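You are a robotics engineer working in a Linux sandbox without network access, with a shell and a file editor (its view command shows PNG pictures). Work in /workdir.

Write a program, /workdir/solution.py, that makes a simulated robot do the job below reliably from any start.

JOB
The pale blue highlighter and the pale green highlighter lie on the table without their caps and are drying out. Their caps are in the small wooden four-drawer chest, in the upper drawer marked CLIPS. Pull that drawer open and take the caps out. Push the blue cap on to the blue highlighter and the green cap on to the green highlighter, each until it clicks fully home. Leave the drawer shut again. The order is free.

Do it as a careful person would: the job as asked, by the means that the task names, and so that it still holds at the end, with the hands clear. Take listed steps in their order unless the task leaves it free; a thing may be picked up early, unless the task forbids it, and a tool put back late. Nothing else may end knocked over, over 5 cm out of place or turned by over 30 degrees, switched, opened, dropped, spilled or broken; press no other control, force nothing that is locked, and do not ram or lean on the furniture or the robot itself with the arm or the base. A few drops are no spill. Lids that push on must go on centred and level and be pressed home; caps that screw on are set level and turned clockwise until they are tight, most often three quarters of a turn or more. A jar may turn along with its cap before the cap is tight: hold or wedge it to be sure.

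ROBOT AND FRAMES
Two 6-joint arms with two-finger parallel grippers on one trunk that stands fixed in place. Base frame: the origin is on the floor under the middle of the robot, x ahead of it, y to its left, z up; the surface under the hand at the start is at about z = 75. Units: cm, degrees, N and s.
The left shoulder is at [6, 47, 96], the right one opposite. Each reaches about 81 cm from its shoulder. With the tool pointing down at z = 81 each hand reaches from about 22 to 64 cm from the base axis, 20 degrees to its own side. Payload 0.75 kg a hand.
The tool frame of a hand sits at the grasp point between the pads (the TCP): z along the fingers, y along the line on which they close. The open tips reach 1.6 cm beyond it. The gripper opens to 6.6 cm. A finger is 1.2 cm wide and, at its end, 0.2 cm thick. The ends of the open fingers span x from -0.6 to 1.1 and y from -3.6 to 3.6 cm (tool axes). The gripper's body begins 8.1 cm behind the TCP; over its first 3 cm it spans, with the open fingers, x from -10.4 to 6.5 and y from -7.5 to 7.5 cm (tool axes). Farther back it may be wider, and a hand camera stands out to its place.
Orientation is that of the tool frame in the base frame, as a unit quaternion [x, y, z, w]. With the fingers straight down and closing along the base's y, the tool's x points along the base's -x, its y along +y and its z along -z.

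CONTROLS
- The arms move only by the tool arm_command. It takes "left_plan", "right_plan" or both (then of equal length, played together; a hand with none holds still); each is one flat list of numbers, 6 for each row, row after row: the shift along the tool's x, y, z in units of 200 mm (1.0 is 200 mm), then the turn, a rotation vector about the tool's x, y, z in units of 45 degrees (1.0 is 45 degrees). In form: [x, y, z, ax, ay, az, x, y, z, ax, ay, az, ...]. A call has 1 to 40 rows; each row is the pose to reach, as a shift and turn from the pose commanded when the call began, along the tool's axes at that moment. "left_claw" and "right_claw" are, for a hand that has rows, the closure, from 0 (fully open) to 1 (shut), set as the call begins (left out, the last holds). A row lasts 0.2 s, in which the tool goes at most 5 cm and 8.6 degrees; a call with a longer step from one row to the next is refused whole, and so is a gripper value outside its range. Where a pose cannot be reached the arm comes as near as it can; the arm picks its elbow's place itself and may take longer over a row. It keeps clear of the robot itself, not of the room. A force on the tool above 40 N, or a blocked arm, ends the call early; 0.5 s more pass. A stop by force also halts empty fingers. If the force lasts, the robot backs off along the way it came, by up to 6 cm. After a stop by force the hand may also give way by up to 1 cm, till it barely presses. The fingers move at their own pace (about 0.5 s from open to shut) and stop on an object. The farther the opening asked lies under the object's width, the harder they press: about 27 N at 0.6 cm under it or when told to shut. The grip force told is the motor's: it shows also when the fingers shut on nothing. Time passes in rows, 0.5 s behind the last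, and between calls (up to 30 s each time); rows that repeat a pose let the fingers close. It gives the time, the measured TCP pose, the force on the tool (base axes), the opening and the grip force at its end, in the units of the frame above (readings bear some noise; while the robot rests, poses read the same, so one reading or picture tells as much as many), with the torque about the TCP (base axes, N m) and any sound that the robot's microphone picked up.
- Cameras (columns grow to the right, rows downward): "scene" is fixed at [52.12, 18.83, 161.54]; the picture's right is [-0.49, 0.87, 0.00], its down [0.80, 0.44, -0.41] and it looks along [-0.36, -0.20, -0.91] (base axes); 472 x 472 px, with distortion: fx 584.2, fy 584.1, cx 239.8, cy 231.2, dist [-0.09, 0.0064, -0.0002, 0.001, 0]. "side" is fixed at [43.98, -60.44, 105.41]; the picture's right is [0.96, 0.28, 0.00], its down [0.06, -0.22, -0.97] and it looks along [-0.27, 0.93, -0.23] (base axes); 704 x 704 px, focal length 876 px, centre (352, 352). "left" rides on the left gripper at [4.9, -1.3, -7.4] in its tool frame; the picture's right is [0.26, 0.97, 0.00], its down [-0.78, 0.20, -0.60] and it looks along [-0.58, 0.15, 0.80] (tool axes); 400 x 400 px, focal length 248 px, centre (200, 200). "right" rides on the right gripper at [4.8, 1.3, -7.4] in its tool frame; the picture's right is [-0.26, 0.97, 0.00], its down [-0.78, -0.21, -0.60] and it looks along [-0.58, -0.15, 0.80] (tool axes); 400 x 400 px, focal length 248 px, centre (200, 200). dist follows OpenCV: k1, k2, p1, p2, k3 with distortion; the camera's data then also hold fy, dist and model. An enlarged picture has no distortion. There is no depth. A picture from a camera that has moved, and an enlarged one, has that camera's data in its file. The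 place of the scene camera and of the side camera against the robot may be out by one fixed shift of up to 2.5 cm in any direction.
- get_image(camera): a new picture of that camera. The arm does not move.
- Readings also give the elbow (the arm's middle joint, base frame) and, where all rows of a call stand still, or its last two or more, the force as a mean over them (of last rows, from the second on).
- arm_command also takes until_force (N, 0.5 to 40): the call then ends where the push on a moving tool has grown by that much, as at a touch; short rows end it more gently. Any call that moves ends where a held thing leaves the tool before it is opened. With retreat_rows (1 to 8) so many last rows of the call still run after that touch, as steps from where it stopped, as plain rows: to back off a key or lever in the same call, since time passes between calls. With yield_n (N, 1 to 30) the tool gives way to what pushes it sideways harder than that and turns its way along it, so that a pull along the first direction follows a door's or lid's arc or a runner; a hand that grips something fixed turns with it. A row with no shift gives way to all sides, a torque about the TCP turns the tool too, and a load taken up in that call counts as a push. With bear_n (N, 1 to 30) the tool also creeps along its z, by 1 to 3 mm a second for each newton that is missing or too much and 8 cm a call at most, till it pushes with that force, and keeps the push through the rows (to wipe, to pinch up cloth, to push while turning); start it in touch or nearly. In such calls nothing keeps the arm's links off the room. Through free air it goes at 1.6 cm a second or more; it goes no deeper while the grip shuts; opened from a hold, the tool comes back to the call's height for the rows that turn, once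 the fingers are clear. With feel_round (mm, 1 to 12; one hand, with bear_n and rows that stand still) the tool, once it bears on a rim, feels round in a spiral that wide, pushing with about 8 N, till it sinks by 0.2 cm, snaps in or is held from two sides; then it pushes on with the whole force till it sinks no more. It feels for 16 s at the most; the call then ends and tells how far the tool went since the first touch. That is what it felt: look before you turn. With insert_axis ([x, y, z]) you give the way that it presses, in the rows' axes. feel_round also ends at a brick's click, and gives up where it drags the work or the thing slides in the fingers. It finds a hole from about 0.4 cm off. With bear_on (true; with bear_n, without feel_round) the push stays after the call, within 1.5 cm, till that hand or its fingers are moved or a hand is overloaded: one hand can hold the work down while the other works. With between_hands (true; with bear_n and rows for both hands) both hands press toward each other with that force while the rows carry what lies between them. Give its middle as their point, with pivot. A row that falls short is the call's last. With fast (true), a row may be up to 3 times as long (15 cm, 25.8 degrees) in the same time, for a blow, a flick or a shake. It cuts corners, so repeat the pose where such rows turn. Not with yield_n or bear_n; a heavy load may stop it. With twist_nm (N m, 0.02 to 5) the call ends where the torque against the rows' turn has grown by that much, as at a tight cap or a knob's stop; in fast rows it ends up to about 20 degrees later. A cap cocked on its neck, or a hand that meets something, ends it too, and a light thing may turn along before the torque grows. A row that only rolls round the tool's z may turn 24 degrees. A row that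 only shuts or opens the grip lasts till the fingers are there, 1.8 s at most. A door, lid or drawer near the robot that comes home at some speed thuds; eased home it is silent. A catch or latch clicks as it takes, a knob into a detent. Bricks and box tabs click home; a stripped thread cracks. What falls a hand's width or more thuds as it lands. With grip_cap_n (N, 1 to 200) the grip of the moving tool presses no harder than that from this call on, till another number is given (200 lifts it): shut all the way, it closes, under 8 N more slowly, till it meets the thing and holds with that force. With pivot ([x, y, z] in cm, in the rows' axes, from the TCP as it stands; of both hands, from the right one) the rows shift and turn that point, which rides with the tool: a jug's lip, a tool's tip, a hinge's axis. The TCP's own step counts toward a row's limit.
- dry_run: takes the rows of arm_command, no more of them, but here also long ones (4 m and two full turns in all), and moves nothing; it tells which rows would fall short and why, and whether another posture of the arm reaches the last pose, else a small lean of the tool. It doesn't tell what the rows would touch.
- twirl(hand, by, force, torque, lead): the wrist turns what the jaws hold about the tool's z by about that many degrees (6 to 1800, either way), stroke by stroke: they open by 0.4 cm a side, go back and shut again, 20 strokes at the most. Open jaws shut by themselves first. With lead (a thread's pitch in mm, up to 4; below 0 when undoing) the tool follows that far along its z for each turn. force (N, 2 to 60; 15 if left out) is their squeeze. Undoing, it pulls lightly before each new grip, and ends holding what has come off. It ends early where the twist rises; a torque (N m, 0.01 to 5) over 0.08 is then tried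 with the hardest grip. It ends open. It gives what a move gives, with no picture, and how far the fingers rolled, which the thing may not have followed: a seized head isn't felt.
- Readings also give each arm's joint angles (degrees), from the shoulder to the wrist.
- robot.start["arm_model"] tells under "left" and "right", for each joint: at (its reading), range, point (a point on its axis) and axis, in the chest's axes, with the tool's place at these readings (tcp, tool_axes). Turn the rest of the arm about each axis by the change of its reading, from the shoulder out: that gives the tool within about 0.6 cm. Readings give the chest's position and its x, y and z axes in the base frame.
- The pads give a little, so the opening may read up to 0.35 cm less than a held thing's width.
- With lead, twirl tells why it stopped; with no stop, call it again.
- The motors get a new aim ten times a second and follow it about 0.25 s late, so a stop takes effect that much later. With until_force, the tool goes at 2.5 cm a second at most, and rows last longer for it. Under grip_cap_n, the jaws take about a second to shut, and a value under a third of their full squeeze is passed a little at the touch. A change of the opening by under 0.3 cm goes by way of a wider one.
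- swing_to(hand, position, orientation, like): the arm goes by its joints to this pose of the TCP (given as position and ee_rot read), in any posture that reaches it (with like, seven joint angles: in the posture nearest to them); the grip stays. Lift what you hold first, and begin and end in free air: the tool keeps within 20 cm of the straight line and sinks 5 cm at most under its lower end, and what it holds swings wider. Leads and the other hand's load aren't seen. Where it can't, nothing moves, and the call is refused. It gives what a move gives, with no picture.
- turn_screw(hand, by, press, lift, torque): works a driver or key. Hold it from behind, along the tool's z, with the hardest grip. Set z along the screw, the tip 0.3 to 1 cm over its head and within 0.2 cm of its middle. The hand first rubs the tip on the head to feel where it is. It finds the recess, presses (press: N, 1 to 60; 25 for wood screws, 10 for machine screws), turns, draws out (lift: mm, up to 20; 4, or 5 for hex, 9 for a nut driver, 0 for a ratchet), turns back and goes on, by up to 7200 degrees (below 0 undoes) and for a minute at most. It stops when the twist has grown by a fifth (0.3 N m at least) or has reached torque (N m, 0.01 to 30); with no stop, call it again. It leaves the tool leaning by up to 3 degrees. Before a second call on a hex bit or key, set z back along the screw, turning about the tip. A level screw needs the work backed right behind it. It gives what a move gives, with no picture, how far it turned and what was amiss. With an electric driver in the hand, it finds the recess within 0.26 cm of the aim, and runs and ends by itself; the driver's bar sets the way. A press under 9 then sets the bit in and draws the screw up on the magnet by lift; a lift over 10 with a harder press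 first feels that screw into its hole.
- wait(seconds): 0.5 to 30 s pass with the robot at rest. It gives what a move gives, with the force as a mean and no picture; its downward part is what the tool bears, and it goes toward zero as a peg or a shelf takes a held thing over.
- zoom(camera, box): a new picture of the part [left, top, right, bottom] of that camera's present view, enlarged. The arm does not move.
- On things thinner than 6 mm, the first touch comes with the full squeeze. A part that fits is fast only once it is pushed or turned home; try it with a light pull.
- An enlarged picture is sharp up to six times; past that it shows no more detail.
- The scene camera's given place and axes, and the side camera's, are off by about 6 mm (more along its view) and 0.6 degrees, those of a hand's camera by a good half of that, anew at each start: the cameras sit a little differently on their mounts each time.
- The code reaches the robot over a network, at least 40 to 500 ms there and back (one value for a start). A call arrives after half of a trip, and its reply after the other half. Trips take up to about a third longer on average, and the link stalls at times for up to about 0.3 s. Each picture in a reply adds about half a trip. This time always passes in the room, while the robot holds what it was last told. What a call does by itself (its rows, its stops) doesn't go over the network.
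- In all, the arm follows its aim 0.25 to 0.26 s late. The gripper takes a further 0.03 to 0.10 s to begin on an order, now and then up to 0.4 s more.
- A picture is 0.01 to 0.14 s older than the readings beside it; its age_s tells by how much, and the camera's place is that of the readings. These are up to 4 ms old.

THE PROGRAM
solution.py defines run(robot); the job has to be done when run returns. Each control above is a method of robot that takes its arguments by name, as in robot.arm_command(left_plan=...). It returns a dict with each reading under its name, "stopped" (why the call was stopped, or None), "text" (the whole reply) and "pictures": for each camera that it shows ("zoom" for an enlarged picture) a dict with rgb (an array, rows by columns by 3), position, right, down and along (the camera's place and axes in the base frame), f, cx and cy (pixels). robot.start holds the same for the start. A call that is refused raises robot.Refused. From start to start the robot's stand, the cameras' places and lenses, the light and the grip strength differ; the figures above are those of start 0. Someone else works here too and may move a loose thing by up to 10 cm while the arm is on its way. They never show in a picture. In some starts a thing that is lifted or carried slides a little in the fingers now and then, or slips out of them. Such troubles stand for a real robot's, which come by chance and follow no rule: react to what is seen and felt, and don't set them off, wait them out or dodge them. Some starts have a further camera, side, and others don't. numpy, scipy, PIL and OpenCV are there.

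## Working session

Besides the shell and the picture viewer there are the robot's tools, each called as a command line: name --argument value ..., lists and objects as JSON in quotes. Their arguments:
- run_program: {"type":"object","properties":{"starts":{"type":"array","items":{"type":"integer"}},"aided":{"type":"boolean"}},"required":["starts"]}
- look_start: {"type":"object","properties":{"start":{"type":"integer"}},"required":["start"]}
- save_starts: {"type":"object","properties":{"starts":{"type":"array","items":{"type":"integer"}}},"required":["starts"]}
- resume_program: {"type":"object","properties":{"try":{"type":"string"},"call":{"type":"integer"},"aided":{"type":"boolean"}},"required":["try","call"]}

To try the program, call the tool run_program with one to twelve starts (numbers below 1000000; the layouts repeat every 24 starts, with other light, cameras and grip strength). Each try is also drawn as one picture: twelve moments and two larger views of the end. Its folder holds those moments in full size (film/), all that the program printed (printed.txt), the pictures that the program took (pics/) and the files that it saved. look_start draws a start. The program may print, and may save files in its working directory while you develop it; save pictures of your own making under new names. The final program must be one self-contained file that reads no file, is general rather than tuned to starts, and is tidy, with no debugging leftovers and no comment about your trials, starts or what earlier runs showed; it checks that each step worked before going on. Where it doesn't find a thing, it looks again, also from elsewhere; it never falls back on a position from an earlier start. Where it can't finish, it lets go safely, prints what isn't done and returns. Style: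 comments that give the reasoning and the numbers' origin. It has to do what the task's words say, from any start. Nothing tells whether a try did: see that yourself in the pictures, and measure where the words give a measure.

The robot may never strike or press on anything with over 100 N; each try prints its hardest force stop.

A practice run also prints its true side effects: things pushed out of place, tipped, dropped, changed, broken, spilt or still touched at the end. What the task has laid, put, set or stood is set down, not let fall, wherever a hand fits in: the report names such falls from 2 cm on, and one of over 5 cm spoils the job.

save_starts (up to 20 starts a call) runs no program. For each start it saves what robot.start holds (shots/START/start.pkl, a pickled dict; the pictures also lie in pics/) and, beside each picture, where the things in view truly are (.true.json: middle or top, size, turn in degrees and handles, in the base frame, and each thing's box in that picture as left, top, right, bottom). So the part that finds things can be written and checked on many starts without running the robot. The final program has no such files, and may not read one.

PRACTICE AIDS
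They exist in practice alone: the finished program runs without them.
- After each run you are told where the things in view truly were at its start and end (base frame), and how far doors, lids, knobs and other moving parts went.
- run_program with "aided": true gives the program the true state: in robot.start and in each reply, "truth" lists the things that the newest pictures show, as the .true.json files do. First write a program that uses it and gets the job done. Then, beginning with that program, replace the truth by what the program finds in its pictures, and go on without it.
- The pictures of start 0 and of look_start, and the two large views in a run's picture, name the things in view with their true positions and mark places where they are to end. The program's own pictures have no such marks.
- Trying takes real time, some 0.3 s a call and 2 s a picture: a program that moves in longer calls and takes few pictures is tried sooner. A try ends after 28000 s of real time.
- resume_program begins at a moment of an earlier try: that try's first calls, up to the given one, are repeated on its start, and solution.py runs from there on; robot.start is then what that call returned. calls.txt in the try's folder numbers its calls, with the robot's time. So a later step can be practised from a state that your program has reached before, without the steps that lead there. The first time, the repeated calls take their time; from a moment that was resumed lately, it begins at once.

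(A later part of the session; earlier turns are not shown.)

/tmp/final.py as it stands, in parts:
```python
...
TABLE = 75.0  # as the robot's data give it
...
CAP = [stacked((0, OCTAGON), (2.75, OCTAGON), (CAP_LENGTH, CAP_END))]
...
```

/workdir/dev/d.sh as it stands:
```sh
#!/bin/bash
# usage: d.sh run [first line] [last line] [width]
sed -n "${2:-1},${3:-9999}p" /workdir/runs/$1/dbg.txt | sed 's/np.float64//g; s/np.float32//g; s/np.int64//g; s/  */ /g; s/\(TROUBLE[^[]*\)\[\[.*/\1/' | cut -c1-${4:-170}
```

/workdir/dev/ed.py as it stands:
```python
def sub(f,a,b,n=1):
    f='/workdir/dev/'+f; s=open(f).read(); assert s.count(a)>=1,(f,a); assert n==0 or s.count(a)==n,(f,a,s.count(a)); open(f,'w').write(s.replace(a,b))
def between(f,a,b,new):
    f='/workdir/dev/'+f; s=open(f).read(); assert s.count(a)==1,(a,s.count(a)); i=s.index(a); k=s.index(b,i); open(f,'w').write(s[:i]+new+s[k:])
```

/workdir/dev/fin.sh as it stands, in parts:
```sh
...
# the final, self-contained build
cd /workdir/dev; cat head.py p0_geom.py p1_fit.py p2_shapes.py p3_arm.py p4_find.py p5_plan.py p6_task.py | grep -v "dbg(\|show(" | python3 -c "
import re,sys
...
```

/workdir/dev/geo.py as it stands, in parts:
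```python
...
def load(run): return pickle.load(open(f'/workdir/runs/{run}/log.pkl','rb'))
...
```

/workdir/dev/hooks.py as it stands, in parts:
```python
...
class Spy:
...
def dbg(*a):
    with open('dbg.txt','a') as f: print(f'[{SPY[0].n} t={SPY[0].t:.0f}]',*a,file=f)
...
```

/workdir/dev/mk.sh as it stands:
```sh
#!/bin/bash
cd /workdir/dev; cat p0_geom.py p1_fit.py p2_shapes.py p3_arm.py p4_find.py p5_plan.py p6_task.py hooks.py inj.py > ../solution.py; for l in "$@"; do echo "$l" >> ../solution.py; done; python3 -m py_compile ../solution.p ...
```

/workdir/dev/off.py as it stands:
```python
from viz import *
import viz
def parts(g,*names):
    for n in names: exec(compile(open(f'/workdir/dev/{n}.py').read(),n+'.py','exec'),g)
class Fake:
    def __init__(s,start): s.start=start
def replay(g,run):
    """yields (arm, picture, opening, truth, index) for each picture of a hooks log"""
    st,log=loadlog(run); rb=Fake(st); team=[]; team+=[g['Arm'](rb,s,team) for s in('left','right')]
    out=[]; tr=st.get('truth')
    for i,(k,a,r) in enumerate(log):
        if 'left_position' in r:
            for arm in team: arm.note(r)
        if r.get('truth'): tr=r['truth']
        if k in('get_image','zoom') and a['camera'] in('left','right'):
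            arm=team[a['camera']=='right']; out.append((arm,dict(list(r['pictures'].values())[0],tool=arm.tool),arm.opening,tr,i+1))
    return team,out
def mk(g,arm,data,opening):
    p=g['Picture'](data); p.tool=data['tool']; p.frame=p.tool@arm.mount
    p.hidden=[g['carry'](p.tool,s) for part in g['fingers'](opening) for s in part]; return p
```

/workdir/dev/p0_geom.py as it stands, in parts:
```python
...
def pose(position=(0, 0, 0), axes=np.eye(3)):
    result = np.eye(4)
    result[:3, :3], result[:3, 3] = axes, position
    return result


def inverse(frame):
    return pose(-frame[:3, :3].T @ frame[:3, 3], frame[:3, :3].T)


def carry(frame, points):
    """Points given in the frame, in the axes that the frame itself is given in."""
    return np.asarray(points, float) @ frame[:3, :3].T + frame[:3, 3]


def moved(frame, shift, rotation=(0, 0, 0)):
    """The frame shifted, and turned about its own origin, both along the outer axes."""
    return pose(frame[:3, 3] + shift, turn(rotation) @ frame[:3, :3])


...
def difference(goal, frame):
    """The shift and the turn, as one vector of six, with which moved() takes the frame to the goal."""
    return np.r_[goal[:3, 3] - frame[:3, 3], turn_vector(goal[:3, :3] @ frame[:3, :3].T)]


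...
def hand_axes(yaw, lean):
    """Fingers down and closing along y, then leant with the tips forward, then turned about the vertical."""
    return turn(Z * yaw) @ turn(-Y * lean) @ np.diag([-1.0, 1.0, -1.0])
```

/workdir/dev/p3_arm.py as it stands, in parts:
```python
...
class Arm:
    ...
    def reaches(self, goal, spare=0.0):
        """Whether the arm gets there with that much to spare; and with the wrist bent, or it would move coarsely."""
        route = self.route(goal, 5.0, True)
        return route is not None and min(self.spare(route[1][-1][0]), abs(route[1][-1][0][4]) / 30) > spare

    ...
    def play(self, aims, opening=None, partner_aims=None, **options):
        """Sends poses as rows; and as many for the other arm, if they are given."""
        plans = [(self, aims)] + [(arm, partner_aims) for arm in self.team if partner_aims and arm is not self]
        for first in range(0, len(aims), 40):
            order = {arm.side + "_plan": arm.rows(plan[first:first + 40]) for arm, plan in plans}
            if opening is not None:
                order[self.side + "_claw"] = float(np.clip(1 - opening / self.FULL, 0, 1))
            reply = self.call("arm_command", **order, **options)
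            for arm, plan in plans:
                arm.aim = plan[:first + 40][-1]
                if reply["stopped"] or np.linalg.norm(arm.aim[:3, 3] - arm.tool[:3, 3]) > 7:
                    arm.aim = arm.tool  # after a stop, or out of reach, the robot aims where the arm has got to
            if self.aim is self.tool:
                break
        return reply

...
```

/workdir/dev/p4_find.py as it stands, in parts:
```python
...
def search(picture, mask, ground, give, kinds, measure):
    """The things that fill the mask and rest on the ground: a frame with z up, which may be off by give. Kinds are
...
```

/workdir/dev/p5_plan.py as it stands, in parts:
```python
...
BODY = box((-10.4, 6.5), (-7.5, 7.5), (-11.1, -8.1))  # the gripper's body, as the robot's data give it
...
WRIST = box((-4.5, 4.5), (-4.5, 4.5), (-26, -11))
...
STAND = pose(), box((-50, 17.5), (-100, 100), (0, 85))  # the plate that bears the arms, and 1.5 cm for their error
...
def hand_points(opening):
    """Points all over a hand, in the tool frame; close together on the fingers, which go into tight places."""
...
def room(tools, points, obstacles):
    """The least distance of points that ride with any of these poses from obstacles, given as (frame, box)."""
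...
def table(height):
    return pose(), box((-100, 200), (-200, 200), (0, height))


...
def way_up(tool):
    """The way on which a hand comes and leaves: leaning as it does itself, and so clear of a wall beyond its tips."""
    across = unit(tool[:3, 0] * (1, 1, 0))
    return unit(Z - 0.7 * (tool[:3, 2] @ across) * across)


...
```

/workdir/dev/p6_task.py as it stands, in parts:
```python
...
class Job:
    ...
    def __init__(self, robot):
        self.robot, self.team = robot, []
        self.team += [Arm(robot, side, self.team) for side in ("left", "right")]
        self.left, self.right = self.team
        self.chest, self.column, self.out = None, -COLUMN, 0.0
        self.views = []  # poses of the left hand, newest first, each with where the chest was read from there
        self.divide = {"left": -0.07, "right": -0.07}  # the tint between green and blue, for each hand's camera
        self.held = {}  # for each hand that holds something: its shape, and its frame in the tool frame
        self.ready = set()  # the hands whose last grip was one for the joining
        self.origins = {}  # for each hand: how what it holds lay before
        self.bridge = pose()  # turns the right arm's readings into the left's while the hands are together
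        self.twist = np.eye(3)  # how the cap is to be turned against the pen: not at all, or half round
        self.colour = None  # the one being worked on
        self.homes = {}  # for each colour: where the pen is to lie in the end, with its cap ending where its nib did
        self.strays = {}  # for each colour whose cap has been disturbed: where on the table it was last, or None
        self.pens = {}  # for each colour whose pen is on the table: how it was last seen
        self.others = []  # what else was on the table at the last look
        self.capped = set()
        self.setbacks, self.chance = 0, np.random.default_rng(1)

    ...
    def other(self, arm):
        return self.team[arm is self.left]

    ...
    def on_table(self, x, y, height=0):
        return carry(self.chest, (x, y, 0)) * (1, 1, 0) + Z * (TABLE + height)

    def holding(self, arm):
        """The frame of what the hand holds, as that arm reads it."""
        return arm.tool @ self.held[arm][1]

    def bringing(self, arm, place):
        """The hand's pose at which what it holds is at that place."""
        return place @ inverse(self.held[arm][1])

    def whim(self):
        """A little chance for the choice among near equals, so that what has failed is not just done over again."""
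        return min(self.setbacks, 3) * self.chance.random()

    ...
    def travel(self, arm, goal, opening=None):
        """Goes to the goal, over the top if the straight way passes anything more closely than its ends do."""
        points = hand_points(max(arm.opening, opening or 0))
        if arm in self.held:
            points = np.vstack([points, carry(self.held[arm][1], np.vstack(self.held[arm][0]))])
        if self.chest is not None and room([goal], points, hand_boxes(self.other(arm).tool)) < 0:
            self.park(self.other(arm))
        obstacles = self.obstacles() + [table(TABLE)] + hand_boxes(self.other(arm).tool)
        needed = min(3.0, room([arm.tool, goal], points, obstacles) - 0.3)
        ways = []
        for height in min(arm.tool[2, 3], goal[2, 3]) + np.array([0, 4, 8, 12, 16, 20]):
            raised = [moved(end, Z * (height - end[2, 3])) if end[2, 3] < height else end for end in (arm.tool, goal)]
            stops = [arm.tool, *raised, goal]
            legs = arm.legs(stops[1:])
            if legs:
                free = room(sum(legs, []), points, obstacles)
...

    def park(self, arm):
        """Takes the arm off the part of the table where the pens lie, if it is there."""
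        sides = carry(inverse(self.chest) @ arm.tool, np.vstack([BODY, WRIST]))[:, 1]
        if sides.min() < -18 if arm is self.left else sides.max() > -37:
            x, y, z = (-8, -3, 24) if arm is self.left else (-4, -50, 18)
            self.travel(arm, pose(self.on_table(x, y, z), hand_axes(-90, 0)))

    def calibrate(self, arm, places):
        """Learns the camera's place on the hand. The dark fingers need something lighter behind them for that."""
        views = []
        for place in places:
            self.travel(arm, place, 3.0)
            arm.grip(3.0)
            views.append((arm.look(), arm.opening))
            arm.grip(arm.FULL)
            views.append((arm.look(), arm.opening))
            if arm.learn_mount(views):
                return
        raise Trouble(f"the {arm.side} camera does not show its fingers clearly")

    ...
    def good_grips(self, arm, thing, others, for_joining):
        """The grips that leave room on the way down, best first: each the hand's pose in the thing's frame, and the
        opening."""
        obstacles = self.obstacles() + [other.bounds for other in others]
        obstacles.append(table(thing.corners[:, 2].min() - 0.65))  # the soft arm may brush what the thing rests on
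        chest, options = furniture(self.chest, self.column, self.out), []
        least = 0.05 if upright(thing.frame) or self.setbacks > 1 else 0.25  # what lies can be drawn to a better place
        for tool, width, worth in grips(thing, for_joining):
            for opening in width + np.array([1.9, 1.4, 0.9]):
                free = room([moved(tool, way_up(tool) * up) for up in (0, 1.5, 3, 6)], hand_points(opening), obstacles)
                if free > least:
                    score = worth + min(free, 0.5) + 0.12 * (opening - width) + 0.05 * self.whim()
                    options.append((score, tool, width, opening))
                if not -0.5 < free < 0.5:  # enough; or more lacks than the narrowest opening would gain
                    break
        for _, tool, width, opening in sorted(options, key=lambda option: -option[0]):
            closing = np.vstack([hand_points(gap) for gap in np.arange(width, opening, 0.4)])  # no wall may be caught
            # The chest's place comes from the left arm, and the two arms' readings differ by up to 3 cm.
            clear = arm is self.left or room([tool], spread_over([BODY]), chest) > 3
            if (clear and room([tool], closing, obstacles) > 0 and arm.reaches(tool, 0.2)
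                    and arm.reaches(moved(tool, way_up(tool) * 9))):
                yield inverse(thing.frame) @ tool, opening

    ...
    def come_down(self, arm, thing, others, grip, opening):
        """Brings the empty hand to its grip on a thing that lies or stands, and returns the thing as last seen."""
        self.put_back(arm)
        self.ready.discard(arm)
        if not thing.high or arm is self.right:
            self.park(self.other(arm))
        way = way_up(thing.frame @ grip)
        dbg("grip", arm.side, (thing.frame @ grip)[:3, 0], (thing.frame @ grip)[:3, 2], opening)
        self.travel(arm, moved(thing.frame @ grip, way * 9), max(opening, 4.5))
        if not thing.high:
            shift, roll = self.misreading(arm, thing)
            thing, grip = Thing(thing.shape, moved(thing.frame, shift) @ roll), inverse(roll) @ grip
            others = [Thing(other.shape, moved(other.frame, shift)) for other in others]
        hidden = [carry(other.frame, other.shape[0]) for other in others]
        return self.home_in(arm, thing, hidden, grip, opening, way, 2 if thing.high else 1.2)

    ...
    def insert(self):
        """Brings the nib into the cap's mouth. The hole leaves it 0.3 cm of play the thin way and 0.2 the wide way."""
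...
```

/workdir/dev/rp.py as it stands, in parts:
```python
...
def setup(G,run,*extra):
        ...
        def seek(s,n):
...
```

```bash
cd /workdir; for d in runs/02[3-9]_* runs/03*; do if [ -f $d/printed.txt ]; then p=$(grep -c "practice" $d/dbg.txt 2>/dev/null); s=$(cat $d/printed.txt $d/dbg.txt 2>/dev/null | grep -c "slipped"); if [ "$s" != 0 ] && [ "${p:-0}" = 0 ]; then echo "$d natural slip: $(tail -1 $d/printed.txt | cut -c1-80)"; fi; fi; done; ls -d runs/02[3-9]_* runs/03* | wc -l; dev/d.sh 039_start222 150 900 150 | grep -v "miss\|^ *travel\|chest\|table .* 4 False" | tail -n +45 | head -70
```

```text
runs/032_start129 natural slip: Not done: the green highlighter is not capped.
runs/037_start1008 natural slip: Both caps are on and the drawer is shut.
116
[301 t=577] examine [ 0.07 -0.11 -0.38] [ 0.99 0.11 -0.02] 95 [0.63 0.42 0.74 0.57 0.66 0.58 0.57 0.49]
[301 t=577] rearrange 0 False
[301 t=577] draw [-1.45 0.39 0. ] [-0.91 -0.28 0. ] [ 0.19 -0.24 -0.95] [-0.06 0.97 -0.25]
[301 t=577] grip left [-0.06 0.97 -0.25] [ 0.19 -0.24 -0.95] 0
[301 t=577] travel left 2.7 [(3.0)]
[304 t=595] track [32.12 7.45 83.78] 0.77 201 -0.16
[307 t=600] track [32.28 7.51 83.74] 0.69 257 -0.16
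[310 t=604] track [32.34 7.54 83.75] 0.95 324 -0.17
[313 t=607] track [32.43 7.59 83.79] 0.95 317 -0.16
[315 t=613] drawn [-2.07 -0.14 0.08]
[317 t=618] travel left -0.2 [(0.1)]
[321 t=621] cap [ 7.55 -0.23 10. ] [0.01 0.02 1. ] 1.0 0.08
[321 t=621] cap [10.2 -3.54 8.78] [ 0.98 0.22 -0.01] 0.78 -0.18
[322 t=621] examine [-0.2 -0.04 -0.23] [ 0.98 0.2 -0.02] 100 [0.61 0.48 0.68 0.58 0.59 0.54 0.59 0.48]
[322 t=621] rearrange 0 False
[322 t=621] draw [-2.9 0.78 0. ] [-0.85 -0.29 0. ] [ 0.32 -0.27 -0.91] [0.93 0.28 0.24]
[322 t=621] grip left [0.93 0.28 0.24] [ 0.32 -0.27 -0.91] 0
[322 t=621] travel left 3.0 [(5.9)]
[325 t=637] track [32.16 7.45 83.79] 0.97 199 -0.17
[328 t=641] track [32.34 7.48 83.78] 0.97 218 -0.17
[331 t=644] track [32.4 7.49 83.75] 0.95 280 -0.17
[334 t=648] track [32.51 7.5 83.75] 0.96 266 -0.17
[336 t=656] drawn [-3.15 0.58 -0.47]
[338 t=660] travel left 0.3 [(0.6), (0.6)]
[343 t=666] cap [ 7.61 -0.19 9.99] [0.01 0.01 1. ] 1.0 0.08
[343 t=666] cap [10.08 -3.51 8.78] [ 0.96 0.29 -0.02] 0.76 -0.18
[344 t=666] examine [-0.19 -0.06 -0.21] [ 0.96 0.26 -0.02] 104 [0.61 0.51 0.71 0.6 0.57 0.58 0.61 0.44]
[344 t=666] rearrange 0 False
[344 t=666] draw [-1.3 0.75 0. ] [-0.63 -0.36 0. ] [ 0.45 -0.27 -0.85] [ 0.86 -0.14 0.49]
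[344 t=666] grip left [ 0.86 -0.14 0.49] [ 0.45 -0.27 -0.85] 0
[344 t=666] travel left 3.0 [(5.9)]
[347 t=683] track [32.15 7.54 83.71] 0.96 207 -0.18
[350 t=687] track [32.35 7.61 83.73] 0.86 263 -0.19
[353 t=691] track [32.42 7.6 83.75] 0.8 310 -0.18
[356 t=694] track [32.4 7.62 83.79] 0.83 309 -0.18
[359 t=697] track [32.44 7.61 83.94] 0.91 246 -0.18
[361 t=703] drawn [-1.39 0.66 -0.1 ]
[363 t=708] travel left -0.3 [(-0.0), (-0.0)]
[368 t=715] cap [ 7.57 -0.16 10. ] [0.01 0.01 1. ] 1.0 0.08
[368 t=715] cap [ 9.53 -3.17 8.8 ] [ 0.94 0.35 -0.02] 0.95 -0.17
[369 t=715] examine [ 0.11 -0.11 -0.45] [ 0.94 0.35 -0.02] 142 [0.85 0.66 0.53 0.71 0.65 0.68 0.52 0.48]
[369 t=715] rearrange 0 False
[369 t=715] draw [-1.45 0.39 0. ] [-0.66 -0.56 0. ] [ 0.47 -0.23 -0.85] [ 0.87 -0.06 0.49]
[369 t=715] grip left [ 0.87 -0.06 0.49] [ 0.47 -0.23 -0.85] 0
[369 t=715] travel left 3.0 [(5.6)]
[372 t=731] track [31.86 7.88 83.54] 0.68 208 -0.18
[375 t=736] track [32.08 7.92 83.49] 0.84 264 -0.18
[378 t=740] track [32.14 7.92 83.52] 0.84 312 -0.18
[381 t=743] track [32.14 7.95 83.53] 0.83 312 -0.18
[384 t=746] track [32.23 7.96 83.61] 0.82 261 -0.17
[387 t=749] track [32.15 7.99 83.74] 0.67 258 -0.18
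[390 t=752] track [32.22 7.94 83.6 ] 0.8 246 -0.17
[392 t=758] drawn [-1.25 -0.36 0.01]
[394 t=762] travel left -0.3 [(-0.0), (-0.0)]
[399 t=770] cap [ 7.57 -0.15 10. ] [0.02 0.01 1. ] 1.0 0.08
[399 t=770] cap [ 9.42 -3.11 8.8 ] [ 0.87 0.49 -0.02] 0.95 -0.17
[400 t=770] examine [ 0.06 -0.08 -0.33] [ 0.86 0.5 -0.02] 141 [0.9 0.53 0.61 0.7 0.72 0.68 0.49 0.52]
[400 t=770] rearrange 0 False
[400 t=770] draw [-1.45 0.39 0. ] [-0.52 -0.51 0. ] [ 0.3 -0.17 -0.94] [-0.5 -0.87 0. ]
[400 t=770] grip left [-0.5 -0.87 0. ] [ 0.3 -0.17 -0.94] 0
[400 t=770] travel left 3.0 [(3.6)]
[403 t=788] track [31.54 7.63 83.52] 0.85 185 -0.18
[406 t=793] track [31.69 7.72 83.53] 0.91 226 -0.19
[409 t=796] track [31.78 7.75 83.57] 0.94 252 -0.19
[412 t=800] track [31.87 7.77 83.62] 0.82 174 -0.21
[414 t=806] drawn [-0.63 -0.71 0. ]
[416 t=810] travel left -0.3 [(0.0), (0.0), (0.0)]
[421 t=819] cap [ 7.59 -0.18 10. ] [0.01 0.01 1. ] 0.79 0.08
[421 t=819] cap [ 7.92 -2.55 8.81] [-0.87 -0.49 0.02] 0.74 -0.12
[422 t=819] examine [ 0.05 -0.02 -0.01] [ 0.87 0.49 -0.01] 91 [0.53 0.58 0.51 0.47 0.62 0.48 0.5 0.61]
```

```bash
cd /workdir; for r in 039_start220 039_start224; do echo == $r; dev/d.sh $r 1 900 170 | grep -B6 -A3 "STOP" | head -24; done; cat dev/inj.py
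```

```text
== 039_start220
[279 t=505] miss [-0.82 -0.24 -1.06] 0 [-0.82 -0.24 -1.06]
[280 t=508] shut 1.35
[281 t=510] travel right 1.9 [(2.2)]
[282 t=514] travel left 1.4 [(-4.8), (-4.6), (-3.1), (-1.4), (0.9), (1.7)]
[288 t=533] held left [ 1.01 0.02 -0.45 -2.06 -2.01 -0.63] [0.37 0.82] [155]
[292 t=540] put 1.7999999999999998 [-0.13 -0.01 0.58 -0.27 0.49 -0.11]
[294 t=542] STOP stopped in row 1 (left hand): the force on the tool passed its limit at 40 N (the readings are from after the stop); the commanded pose is now the measur
[296 t=546] travel left 3.0 [(1.2), (2.1), (3.4)]
[300 t=554] chest [39.27 15.46 75.83 0.41 -1.91 -3.23] 10.14 0.84
[303 t=560] chest [39.23 15.58 75.65 0.6 -2.11 -3.33] 10.08 1.0
== 039_start224
[52 t=63] track [ 33.23 -14.36 75.95] 1.0 138 0.1
[52 t=63] miss [ 0.11 1.65 -4.61] 5 [ 0.1 -0.01 0.11]
[55 t=66] track [ 33.29 -14.4 75.85] 0.99 158 0.11
[55 t=66] miss [-0.18 0.85 -2.49] 2.5 [-0.19 0.03 -0.13]
[58 t=69] track [ 33.33 -14.38 75.76] 0.99 154 0.12
[58 t=69] miss [ 0.06 0.16 -0.03] 0 [ 0.06 0.16 -0.03]
[59 t=70] STOP stopped in row 1 (right hand): the force on the tool passed its limit at 40 N (the readings are from after the stop); the commanded pose is now the measure
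[60 t=72] shut 1.38
[63 t=74] held right [ 0.06 0. -0.11 0.7 -1.66 -0.52] [0.9 0.87 0.58 0.47 0.6 ] [229]
[63 t=74] travel left 3.0 [(4.1)]

# ======== practice only: lets the cap or the pen go at chosen moments, to exercise the recovery
def _inject(name, arm_side, when=1):
    old = getattr(Job, name); count = [0]
    def new(self, *a, **k):
        count[0] += 1
        arm = getattr(self, arm_side)
        if count[0] == when and arm in self.held:
            dbg("TROUBLE (practice drop)", name); arm.grip(3.0); arm.grip(0); arm.grip(0); self.check_hands()
        return old(self, *a, **k)
    setattr(Job, name, new)

def _resume(runname, call, colour, capped=()):
    """for resume_program: takes over the knowledge that the earlier try had at that call"""
    def do(self):
        S = pickle.load(open(f'/workdir/runs/{runname}/state.pkl', 'rb')); t = S[min(k for k in S if k >= call)]
        for a, m in zip(self.team, t['mounts']): a.mount = m
        self.held = {a: ([PEN, CAP, CAPPED][t['held'][a.side][0]], t['held'][a.side][1]) for a in self.team if a.side in t['held']}
        self.chest, self.out = t['chest'], t['out']; self.views = [(self.left.tool, self.chest)]
        self.capped = set(capped); self.colour = colour
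        for a in self.team:
            a.note(NOW[0]); a.relax()
            if a in self.held:
                self.ready.add(a); self.origins[a] = moved(self.holding(a), -Z * 3)
                if self.held[a][0] is PEN: self.homes[colour] = self.origins[a] @ pose(Z * (NOSE - CAP_LENGTH))
        ok = self.persist(4, self.do_pen)
        return [] if ok else ['failed']
    Job.do = do
    old = Spy.__init__
    def init(s, r):
        old(s, r); NOW[:] = [r.start]; s.start = pickle.load(open(f'/workdir/runs/{runname}/log.pkl', 'rb'))[0]
    Spy.__init__ = init
NOW = []

def _drop_on_lift(when, height):
    old = Job.take_hold; count = [0]
    def new(self, arm, thing, opening, way):
        old(self, arm, thing, opening, way)
        if arm is self.left and thing.shape is CAP:
            count[0] += 1
            if count[0] == when:
                self.origins[arm] = self.holding(arm)
                arm.move(moved(arm.tool, way * height), 1.0)
                dbg("TROUBLE (practice drop) on lift", height); arm.grip(2.2); arm.grip(0); arm.grip(0)
                arm.move(moved(arm.tool, way * max(7 - height, 0.1)), 1.0); self.check_hands()
    Job.take_hold = new

def _pick_case(tag, cases):
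    for k in range(99):
        try: os.close(os.open(f'/tmp/case_{tag}_{k}', os.O_CREAT | os.O_EXCL)); break
        except FileExistsError: pass
    open('case.txt', 'w').write(cases[k % len(cases)]); exec(cases[k % len(cases)])

def _cases(tag, cases):
    old = Spy.__init__
    def init(s, r): old(s, r); _pick_case(tag, cases)
    Spy.__init__ = init
```

```bash
cd /workdir; dev/d.sh 039_start222 1 1900 150 | grep -v "miss\|^ *travel\|chest\|table .* 4 False" | awk -F'[[ ]' '$2>=421' | head -70; cat runs/039_start222/case.txt
```

```text
[421 t=819] cap [ 7.59 -0.18 10. ] [0.01 0.01 1. ] 0.79 0.08
[421 t=819] cap [ 7.92 -2.55 8.81] [-0.87 -0.49 0.02] 0.74 -0.12
[422 t=819] examine [ 0.05 -0.02 -0.01] [ 0.87 0.49 -0.01] 91 [0.53 0.58 0.51 0.47 0.62 0.48 0.5 0.61]
[422 t=819] rearrange 0 False
[422 t=819] TROUBLE there is no room for the fingers 
[423 t=832] travel left 3.0 [(7.1)]
[427 t=834] cap [ 7.57 -0.14 10. ] [0.01 0. 1. ] 0.79 0.08
[427 t=834] cap [ 7.91 -2.51 8.81] [ 0.87 0.5 -0.02] 0.76 -0.11
[428 t=834] examine [ 0.02 0.07 -0.06] [ 0.87 0.48 -0.02] 122 [0.62 0.41 0.48 0.62 0.51 0.57 0.51 0.47]
[428 t=834] rearrange 0 False
[428 t=834] draw [-3. 0. 0.] [-0.77 -0.42 0. ] [ 0.26 -0. -0.97] [-0.97 0.02 -0.26]
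[428 t=834] grip left [-0.97 0.02 -0.26] [ 0.26 -0. -0.97] 0
[428 t=834] travel left 3.0 [(6.1)]
[431 t=851] track [29.83 8.45 83.55] 0.76 185 -0.18
[434 t=856] track [30.09 8.48 83.44] 0.91 225 -0.2
[437 t=859] track [30.16 8.52 83.43] 0.88 281 -0.22
[440 t=863] track [30.22 8.53 83.55] 0.96 202 -0.23
[443 t=866] track [30.22 8.53 83.57] 0.97 213 -0.22
[446 t=869] track [30.21 8.53 83.58] 0.96 200 -0.23
[448 t=876] drawn [-3.05 -0.31 -0.63]
[450 t=881] travel left -0.3 [(-0.1), (-0.0), (-0.0)]
[455 t=888] cap [ 7.55 -0.21 9.99] [0. 0.02 1. ] 1.0 0.08
[455 t=888] cap [ 8.7 -3.73 8.8 ] [ 1. 0.03 -0.01] 0.96 -0.16
[456 t=888] examine [ 0.09 -0.2 -0.29] [ 1. 0.02 -0.02] 116 [0.85 0.6 0.65 0.67 0.62 0.65 0.55 0.54]
[456 t=888] rearrange 0 False
[456 t=888] draw [-2.9 0.78 0. ] [-0.96 -0.16 0. ] [ 0.17 -0.25 -0.95] [ 0.02 0.97 -0.25]
[456 t=888] grip left [ 0.02 0.97 -0.25] [ 0.17 -0.25 -0.95] 0
[456 t=888] travel left 3.0 [(4.1)]
[459 t=902] track [30.52 7.32 83.65] 0.93 213 -0.16
[462 t=907] track [30.67 7.35 83.63] 0.83 266 -0.15
[465 t=911] track [30.74 7.34 83.63] 0.82 331 -0.15
[468 t=914] track [30.84 7.41 83.64] 0.87 323 -0.14
[471 t=917] track [30.83 7.42 83.63] 0.87 321 -0.14
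[473 t=925] drawn [-2.78 0.07 0.09]
[475 t=929] travel left -0.5 [(-0.2)]
[479 t=932] cap [ 7.62 -0.15 9.99] [0. 0.01 1. ] 1.0 0.08
[479 t=932] cap [ 6.24 -3.27 8.79] [-1. -0.04 0.01] 0.93 -0.15
[480 t=932] examine [ 0.09 -0.11 -0.44] [ 1. 0.05 -0.02] 146 [0.52 0.54 0.52 0.51 0.76 0.57 0.66 0.62]
[480 t=932] rearrange 1 False
[480 t=932] station left [-8.51 18. 0.72] [ 0.05 -1. -0.02]
[480 t=932] grip left [0.96 0.17 0.22] [ 0.28 -0.47 -0.84] 2.4
[480 t=932] travel left 3.0 [(3.2)]
[483 t=952] track [27.98 7.99 83.61] 0.79 201 -0.15
[486 t=956] track [28.22 7.63 82.67] 0.76 191 -0.15
[489 t=960] track [28.84 7.87 83.69] 0.84 275 -0.18
[492 t=963] track [28.77 7.83 83.7 ] 0.85 254 -0.18
[495 t=966] track [28.87 7.79 83.7 ] 0.84 266 -0.16
[498 t=969] track [29.33 7.69 83.67] 0.89 287 -0.16
[501 t=972] track [29.84 7.28 83.58] 0.86 310 -0.16
[502 t=975] shut 1.19
[503 t=977] STOP stopped in row 8 (left hand): the held thing left the tool; the commanded pose is now the measured one
[503 t=977] TROUBLE it slipped out of the left hand 
[504 t=978] travel right 3.0 [(4.3)]
[507 t=982] travel right 3.0 [(3.4)]
[510 t=989] held right [ 0.03 0.01 -0. -0.14 1.95 0.53] [0.88 0.82] [245]
[515 t=999] put 2.4 [-0.15 0.11 0.06 -0.02 -0.26 -0.07]
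[518 t=1004] travel left 1.9 [(2.0), (2.2)]
[522 t=1011] travel left 3.0 [(5.7)]
[537 t=1037] slid [-1.1 0.01 0.01 0.06 -0.22 0.25] 1.42
[541 t=1042] travel left 3.0 [(3.7)]
[545 t=1048] cap [ 7.61 -0.18 9.99] [0. 0.02 1. ] 1.0 0.08
[545 t=1048] cap [ 4.78 -4.13 8.77] [-1. -0.06 0.02] 0.95 -0.15
[546 t=1048] examine [ 0.02 -0.17 -0.25] [ 1. 0.06 -0.03] 118 [0.7 0.65 0.47 0.54 0.88 0.69 0.67 0.74]
[546 t=1048] rearrange 0 False
[546 t=1048] draw [-0.78 2.9 0. ] [-0.2 -0.01 0. ] [ 0.02 -0.26 -0.97] [ 0.06 -0.96 0.26]
[546 t=1048] grip left [ 0.06 -0.96 0.26] [ 0.02 -0.26 -0.97] 0
[546 t=1048] travel left 3.0 [(5.8)]
[549 t=1071] track [26.33 6.22 84.02] 0.98 192 -0.21
[552 t=1075] track [26.42 6.26 83.88] 0.96 199 -0.21
[555 t=1079] track [26.54 6.25 83.85] 0.96 301 -0.21
_drop_on_lift(1,4)
```

```bash
cd /workdir; python3 - <<'E'
import pickle
for n,ids in (('039_start222',(69,85)),('039_start221',(241,242,243,244)),('027_start2',(176,177))):
    start,log=pickle.load(open(f'/workdir/runs/{n}/log.pkl','rb'))
    for i in ids:
        c,a,r=log[i]
        print(n,i,c,{k:(len(v)//6 if 'plan' in k else v) for k,v in a.items()}, r['time']-log[i-1][2].get('time',0) if 'time' in r else None,[ (k,r[k]) for k in r if 'reach' in k], r['stopped'], r.get('right_position'), r.get('right_ee_rot'))
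E
```

```text
039_start222 69 arm_command {'right_plan': 4, 'right_claw': 0.48484848484848486} 112.0 [('right hand out of reach, approached as far as the arm can', "row 2 (row 2: the arm would meet the robot's body; short by 0.4 cm and 0.0 degrees)")] None [21.08, -8.51, 80.47] [0.704, 0.705, -0.061, -0.063]
039_start222 85 arm_command {'right_plan': 4, 'right_claw': 0.48484848484848486} 149.0 [('right hand out of reach, approached as far as the arm can', "row 3 (row 3: the arm would meet the robot's body; short by 0.6 cm and 0.0 degrees)")] None [21.12, -8.59, 79.7] [0.707, 0.702, -0.064, -0.061]
039_start221 241 arm_command {'right_plan': 39} 6.5 [('right hand out of reach, approached as far as the arm can', 'row 25 (row 25: the arm would meet the other arm; short by 0.1 cm and 5.0 degrees)')] None [28.75, 3.03, 93.27] [0.086, 0.995, -0.02, -0.045]
039_start221 242 arm_command {'right_plan': 22} 5.100000000000023 [] None [28.77, 4.95, 79.66] [0.113, 0.992, -0.04, -0.042]
039_start221 243 wait {'seconds': 0.5} 1.1000000000000227 [] None [28.77, 4.96, 79.65] [0.115, 0.992, -0.041, -0.042]
039_start221 244 zoom {'camera': 'right', 'box': [67, 50, 305, 288]} None [] None None None
027_start2 176 arm_command {'right_plan': 31, 'right_claw': 0.3181818181818181} 282.9 [('right hand out of reach, approached as far as the arm can', 'row 23 (row 23: the arm would meet the other arm; short by 0.8 cm and 8.0 degrees)')] None [31.12, -5.35, 88.65] [-0.311, 0.915, -0.102, -0.237]
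027_start2 177 wait {'seconds': 0.5} 1.2000000000000455 [] None [31.12, -5.34, 88.65] [-0.311, 0.915, -0.102, -0.236]
```

```bash
cd /workdir/dev; cat > /tmp/e1.py <<'E'
import sys; sys.path.insert(0,'/workdir/dev')
from ed import *
sub('p3_arm.py','''            for arm, plan in plans:
                arm.aim = plan[:first + 40][-1]
                if reply["stopped"] or np.linalg.norm(arm.aim[:3, 3] - arm.tool[:3, 3]) > 7:
                    arm.aim = arm.tool  # after a stop, or out of reach, the robot aims where the arm has got to
            if self.aim is self.tool:
                break
''','''            if "out of reach" in reply["text"]:  # to keep clear of itself, the robot has left the other rows out
                reply["stopped"] = "out of reach"
            for arm, plan in plans:
                arm.aim = plan[:first + 40][-1]
                if reply["stopped"] or np.linalg.norm(arm.aim[:3, 3] - arm.tool[:3, 3]) > 7:
                    arm.aim = arm.tool  # after a stop the robot aims where the arm has got to
            if self.aim is self.tool:
                break
''')
sub('p6_task.py','''            self.park(self.other(arm))
        obstacles = self.obstacles() + [table(TABLE)] + hand_boxes''','''            self.park(self.other(arm), goal)
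        obstacles = self.obstacles() + [table(TABLE)] + hand_boxes''')
between('p6_task.py','    def park(self, arm):','    def calibrate(','''    def park(self, arm, work=None):
        """Takes the arm off the part of the table where the pens lie, if it is there. The left one also makes way
        for the right hand's work at a pose before the chest."""
        def sides(tool):
            return carry(inverse(self.chest) @ tool, np.vstack([BODY, WRIST]))[:, 1]

        edge = -18 if work is None else np.clip(sides(work).max() + 6, -18, 2)
        if sides(arm.tool).min() < edge if arm is self.left else sides(arm.tool).max() > -37:
            x, y, z = (-8, edge + 15, 24) if arm is self.left else (-4, -50, 18)
            self.travel(arm, pose(self.on_table(x, y, z), hand_axes(-90, 0)))

''')
sub('p6_task.py','''        if not thing.high or arm is self.right:
            self.park(self.other(arm))
''','''        self.failed.append(thing.frame @ grip)  # till it has worked
        if not thing.high or arm is self.right:
            self.park(self.other(arm), thing.frame @ grip)
''')
sub('p6_task.py','''        self.park(self.other(arm))
        self.travel(arm, moved(self.bringing(arm, place), Z * 3.5))''','''        self.park(self.other(arm), self.bringing(arm, place))
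        self.travel(arm, moved(self.bringing(arm, place), Z * 3.5))''')
sub('p6_task.py','''        self.origins[arm] = self.holding(arm)
        if thing.shape is not CAP:
            self.pens.pop''','''        self.origins[arm], self.failed = self.holding(arm), []
        if thing.shape is not CAP:
            self.pens.pop''')
sub('p6_task.py','''        self.capped = set()
''','''        self.failed = []  # poses of the grips that have come to nothing since the last one that held
        self.capped = set()
''')
sub('p6_task.py','''            for opening in width + np.array([1.9, 1.4, 0.9]):
                free = room([moved(tool, way_up(tool) * up) for up in (0, 1.5, 3, 6)], hand_points(opening), obstacles)
                if free > least:
                    score = worth + min(free, 0.5) + 0.12 * (opening - width) + 0.05 * self.whim()
                    options.append((score, tool, width, opening))
''','''            worth -= 0.15 * sum(np.abs(difference(tool, old) / (1, 1, 1, 3, 3, 3)).max() < 1.5 for old in self.failed)
            for opening in width + np.array([1.9, 1.4, 0.9]):
                points = hand_points(opening)
                free = room([moved(tool, way_up(tool) * up) for up in (0, 1.5, 3, 6)], points, obstacles)
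                if free > least:
                    aloof = min(room([tool], points, [STAND]), 1.5)  # seen from afar, the thing may be misread by that
                    score = worth + min(free, 0.5) + 0.5 * aloof + 0.12 * (opening - width)
                    options.append((score, tool, width, opening))
''')
E
python3 /tmp/e1.py; cat ed.py; grep -n "def difference" -A5 p0_geom.py; grep -n "def park" -B3 -A16 p6_task.py; cat t82.py
```

```text
def sub(f,a,b,n=1):
    f='/workdir/dev/'+f; s=open(f).read(); assert s.count(a)>=1,(f,a); assert n==0 or s.count(a)==n,(f,a,s.count(a)); open(f,'w').write(s.replace(a,b))
def between(f,a,b,new):
    f='/workdir/dev/'+f; s=open(f).read(); assert s.count(a)==1,(a,s.count(a)); i=s.index(a); k=s.index(b,i); open(f,'w').write(s[:i]+new+s[k:])
58:def difference(goal, frame):
59-    """The shift and the turn, as one vector of six, with which moved() takes the frame to the goal."""
60-    return np.r_[goal[:3, 3] - frame[:3, 3], turn_vector(goal[:3, :3] @ frame[:3, :3].T)]
61-
62-
63-def line(start, goal, pace, swing):
107-                raise Trouble(f"the {arm.side} arm was stopped on its way")
108-            opening = None
109-
110:    def park(self, arm, work=None):
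111-        """Takes the arm off the part of the table where the pens lie, if it is there. The left one also makes way
112-        for the right hand's work at a pose before the chest."""
113-        def sides(tool):
114-            return carry(inverse(self.chest) @ tool, np.vstack([BODY, WRIST]))[:, 1]
115-
116-        edge = -18 if work is None else np.clip(sides(work).max() + 6, -18, 2)
117-        if sides(arm.tool).min() < edge if arm is self.left else sides(arm.tool).max() > -37:
118-            x, y, z = (-8, edge + 15, 24) if arm is self.left else (-4, -50, 18)
119-            self.travel(arm, pose(self.on_table(x, y, z), hand_axes(-90, 0)))
120-
121-    def calibrate(self, arm, places):
122-        """Learns the camera's place on the hand. The dark fingers need something lighter behind them for that."""
123-        views = []
124-        for place in places:
125-            self.travel(arm, place, 3.0)
126-            arm.grip(3.0)
# map of where a lying cap in the drawer can be gripped, and why not
import sys,re,time
from rp import *
G=globals()
name=sys.argv[1]
j,rb,log=setup(G,name); G['dbg']=lambda *a:None
txt=open(f'/workdir/runs/{name}/dbg.txt').read()
n=int(re.search(r'\[(\d+) t=\d+\] cap \[',txt)[1]); rb.seek(n); j.held={}; j.colour='blue'; j.out=10.9; j.setbacks=1
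arm=j.left
for x,y in ((3.5,0),(5.5,0),(8,0),(5.5,2.5),(5.5,-2.5),(8,2.5),(8,-2.5)):
  row=[]
  for yaw in (10,35,60,85,110,135,160):
    mid=carry(j.drawer,(x,y,DRAWER_FLOOR+.6))
    thing=Thing(CAP,pose(mid,turn(Z*yaw)@turn(Y*90))@pose(-middle_of(CAP)))
    obstacles=j.obstacles()+[table(thing.corners[:,2].min()-.65)]
    a=b=0; best=-9
    for tool,width,worth in grips(thing,False):
        free=room([moved(tool,way_up(tool)*up) for up in (0,1.5,3,6)],hand_points(width+.9),obstacles); best=max(best,free)
        if free>.25:
            a+=1
            if b<1 and arm.reaches(tool,.2) and arm.reaches(moved(tool,way_up(tool)*9)): b+=1
    row.append(f'{a:2d}/{b} {best:5.2f}')
  print((x,y),' | '.join(row),flush=True)
```

```bash
cd /workdir/dev; cat > t92.py <<'E'
import sys,re
from rp import *
G=globals()
for name in sys.argv[1:]:
    j,rb,log=setup(G,name); G['dbg']=lambda *a:None
    txt=open(f'/workdir/runs/{name}/dbg.txt').read()
    n=int(re.search(r'\[(\d+) t=\d+\] table',txt)[1]); rb.seek(n)
    print(name,j.chest[:3,3].round(1),[bool(j.left.reaches(pose(j.on_table(-8,e+15,24),hand_axes(-90,0)),0.2)) for e in (-18,-12,-6,0,2)])
E
python3 t92.py 039_start221 039_start222 039_start223 039_start224 039_start220; cat ../runs/039_start221/case.txt; echo; for s in 210 214 215 220 223 224; do cat ../runs/039_start$s/case.txt; echo " $s"; done; grep -h "highlighter middle" /dev/null; cat hooks.py | head -60
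```

```text
039_start221 [41.1 20.2 77.5] [True, True, True, True, True]
039_start222 [32.8 17.7 74.4] [True, True, True, True, True]
039_start223 [43.  15.7 75. ] [True, True, True, True, True]
039_start224 [37.3 10.3 74.3] [True, True, True, True, True]
039_start220 [39.1 15.5 75.8] [True, True, True, True, True]
_inject("greet","left")
_drop_on_lift(1,6) 210
_drop_on_lift(1,5) 214
_inject("meet","left") 215
_drop_on_lift(2,5) 220
_inject("greet","right") 223
_inject("greet","left") 224

# ======== development hooks
import pickle, sys, time, os
np.set_printoptions(precision=2, suppress=True, linewidth=220)
LOG=[]; TRUTH={}; STATE={}; JOB=[]; SHAPES=[id(PEN),id(CAP),id(CAPPED)]
_job_init=Job.__init__
def _spy_job(self,robot): _job_init(self,robot); JOB[:]=[self]
Job.__init__=_spy_job
class Spy:
    def __init__(s,r): s._r=r; s.start=r.start; s.Refused=r.Refused; s.t=0; s.n=0; s._keep(r.start)
    def _keep(s,r):
        if r.get('truth'): TRUTH['now']=r['truth']
        if 'time' in r: s.t=r['time']
    def __getattr__(s,k):
        f=getattr(s._r,k)
        def g(**a):
            s.n+=1
            if JOB and k in('zoom','get_image'):
                j=JOB[0]; STATE[s.n]=dict(mounts=[a.mount for a in j.team],held={a.side:(SHAPES.index(id(v[0])),v[1]) for a,v in j.held.items()},bridge=j.bridge,twist=j.twist,chest=j.chest,out=j.out)
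            r=f(**a); s._keep(r)
            LOG.append((k,a,{x:y for x,y in r.items()}))
            if r.get('stopped'): dbg('   STOP',r['stopped'])
            for key in r:
                if 'sound' in key or 'hear' in key: dbg('   SOUND',key,r[key])
            return r
        return g
def truth(name): return [t for t in TRUTH.get('now',[]) if t['name']==name]
def true_joint():
    P=[t for t in truth('highlighter') if t['centre'][2]>78]; C=[t for t in truth('highlighter cap') if t['tilt']>20 and t['centre'][2]>78]
    if not P or not C: return ''
    def d(t): a,b=np.radians([t['yaw'],t['tilt']]); g=np.sign(np.sin(a)); return np.array([g*np.cos(a)*np.sin(b),g*np.sin(a)*np.sin(b),np.cos(b)])
    p,c=P[0],C[0]; z=d(p); z=z*np.sign(z[1]); w=d(c); w=w*np.sign(w[1]); y=unit(np.cross(Z,z)); x=np.cross(y,z)
    v=np.array(c['centre'])-1.8*w-np.array(p['centre'])-3.45*z
    return f"TRUE {np.array([v@x,v@y,v@z])} {p['yaw']:.0f}/{p['tilt']} {c['yaw']:.0f}/{c['tilt']}"
NF=[0]
_fit_init=Fit.__init__
def _spy_fit(self,sights,place,spread,reaches,start=None):
    _fit_init(self,sights,place,spread,reaches,start)
    self._dbg=(sights,place(np.zeros(len(spread)) if start is None else np.array(start,float)))
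Fit.__init__=_spy_fit
def show(fit,name):
    sights,f0=fit._dbg; pics={}
    for s,a,b in zip(sights,f0,fit.frames):
        p=s.picture
        if id(p.rgb) not in pics:
            im=np.ascontiguousarray((255*(p.rgb[...,::-1]/255.)**.75).astype(np.uint8))
            pics[id(p.rgb)]=im
        im=pics[id(p.rgb)]
        pts,nr,fd,cl=s.edges(b,3); px=p.project(carry(b,pts)); ok=cl&(abs(((px-fd)*nr).sum(1))<1.5)
        for q,o in zip(px,ok): cv2.circle(im,(int(q[0]*8-4),int(q[1]*8-4)),5,(0,200,0) if o else (0,0,255),-1,cv2.LINE_AA,3)
    os.makedirs('dbg',exist_ok=True)
    for im in pics.values():
        NF[0]+=1
        cv2.putText(im,f'{np.round(fit.share,2)} {fit.seen}',(3,im.shape[0]-6),0,.42,(0,255,255),1,cv2.LINE_AA)
        cv2.imwrite(f'dbg/{NF[0]:03d}_{name}.jpg',im,[1,90])
SPY=[None]
def dbg(*a):
    with open('dbg.txt','a') as f: print(f'[{SPY[0].n} t={SPY[0].t:.0f}]',*a,file=f)
_run=run
def run(robot):
```

```bash
cd /workdir/dev; P=$(python3 -c "
import pickle
s,_=pickle.load(open('/workdir/runs/039_start221/log.pkl','rb')); print(s['right_position'], s['left_position'], s['pictures']['left']['f'])"); echo $P; cat >> inj.py <<'E'

def _at_start(runname, code):
    old = Spy.__init__
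    def init(s, r):
        old(s, r)
        ref = pickle.load(open(f'/workdir/runs/{runname}/log.pkl', 'rb'))[0]
        if ref['right_position'] == r.start['right_position'] and ref['left_position'] == r.start['left_position'] and ref['pictures']['left']['f'] == r.start['pictures']['left']['f']:
            open('case.txt', 'w').write(code); exec(code)
    Spy.__init__ = init
E
./mk.sh "_at_start('039_start221', '_inject(\"greet\",\"left\")')"; tail -2 ../solution.py
```

```text
[34.5, -7.95, 102.16] [30.94, 17.26, 107.26] 247.8
2131 ../solution.py
    Spy.__init__ = init
_at_start('039_start221', '_inject("greet","left")')
```

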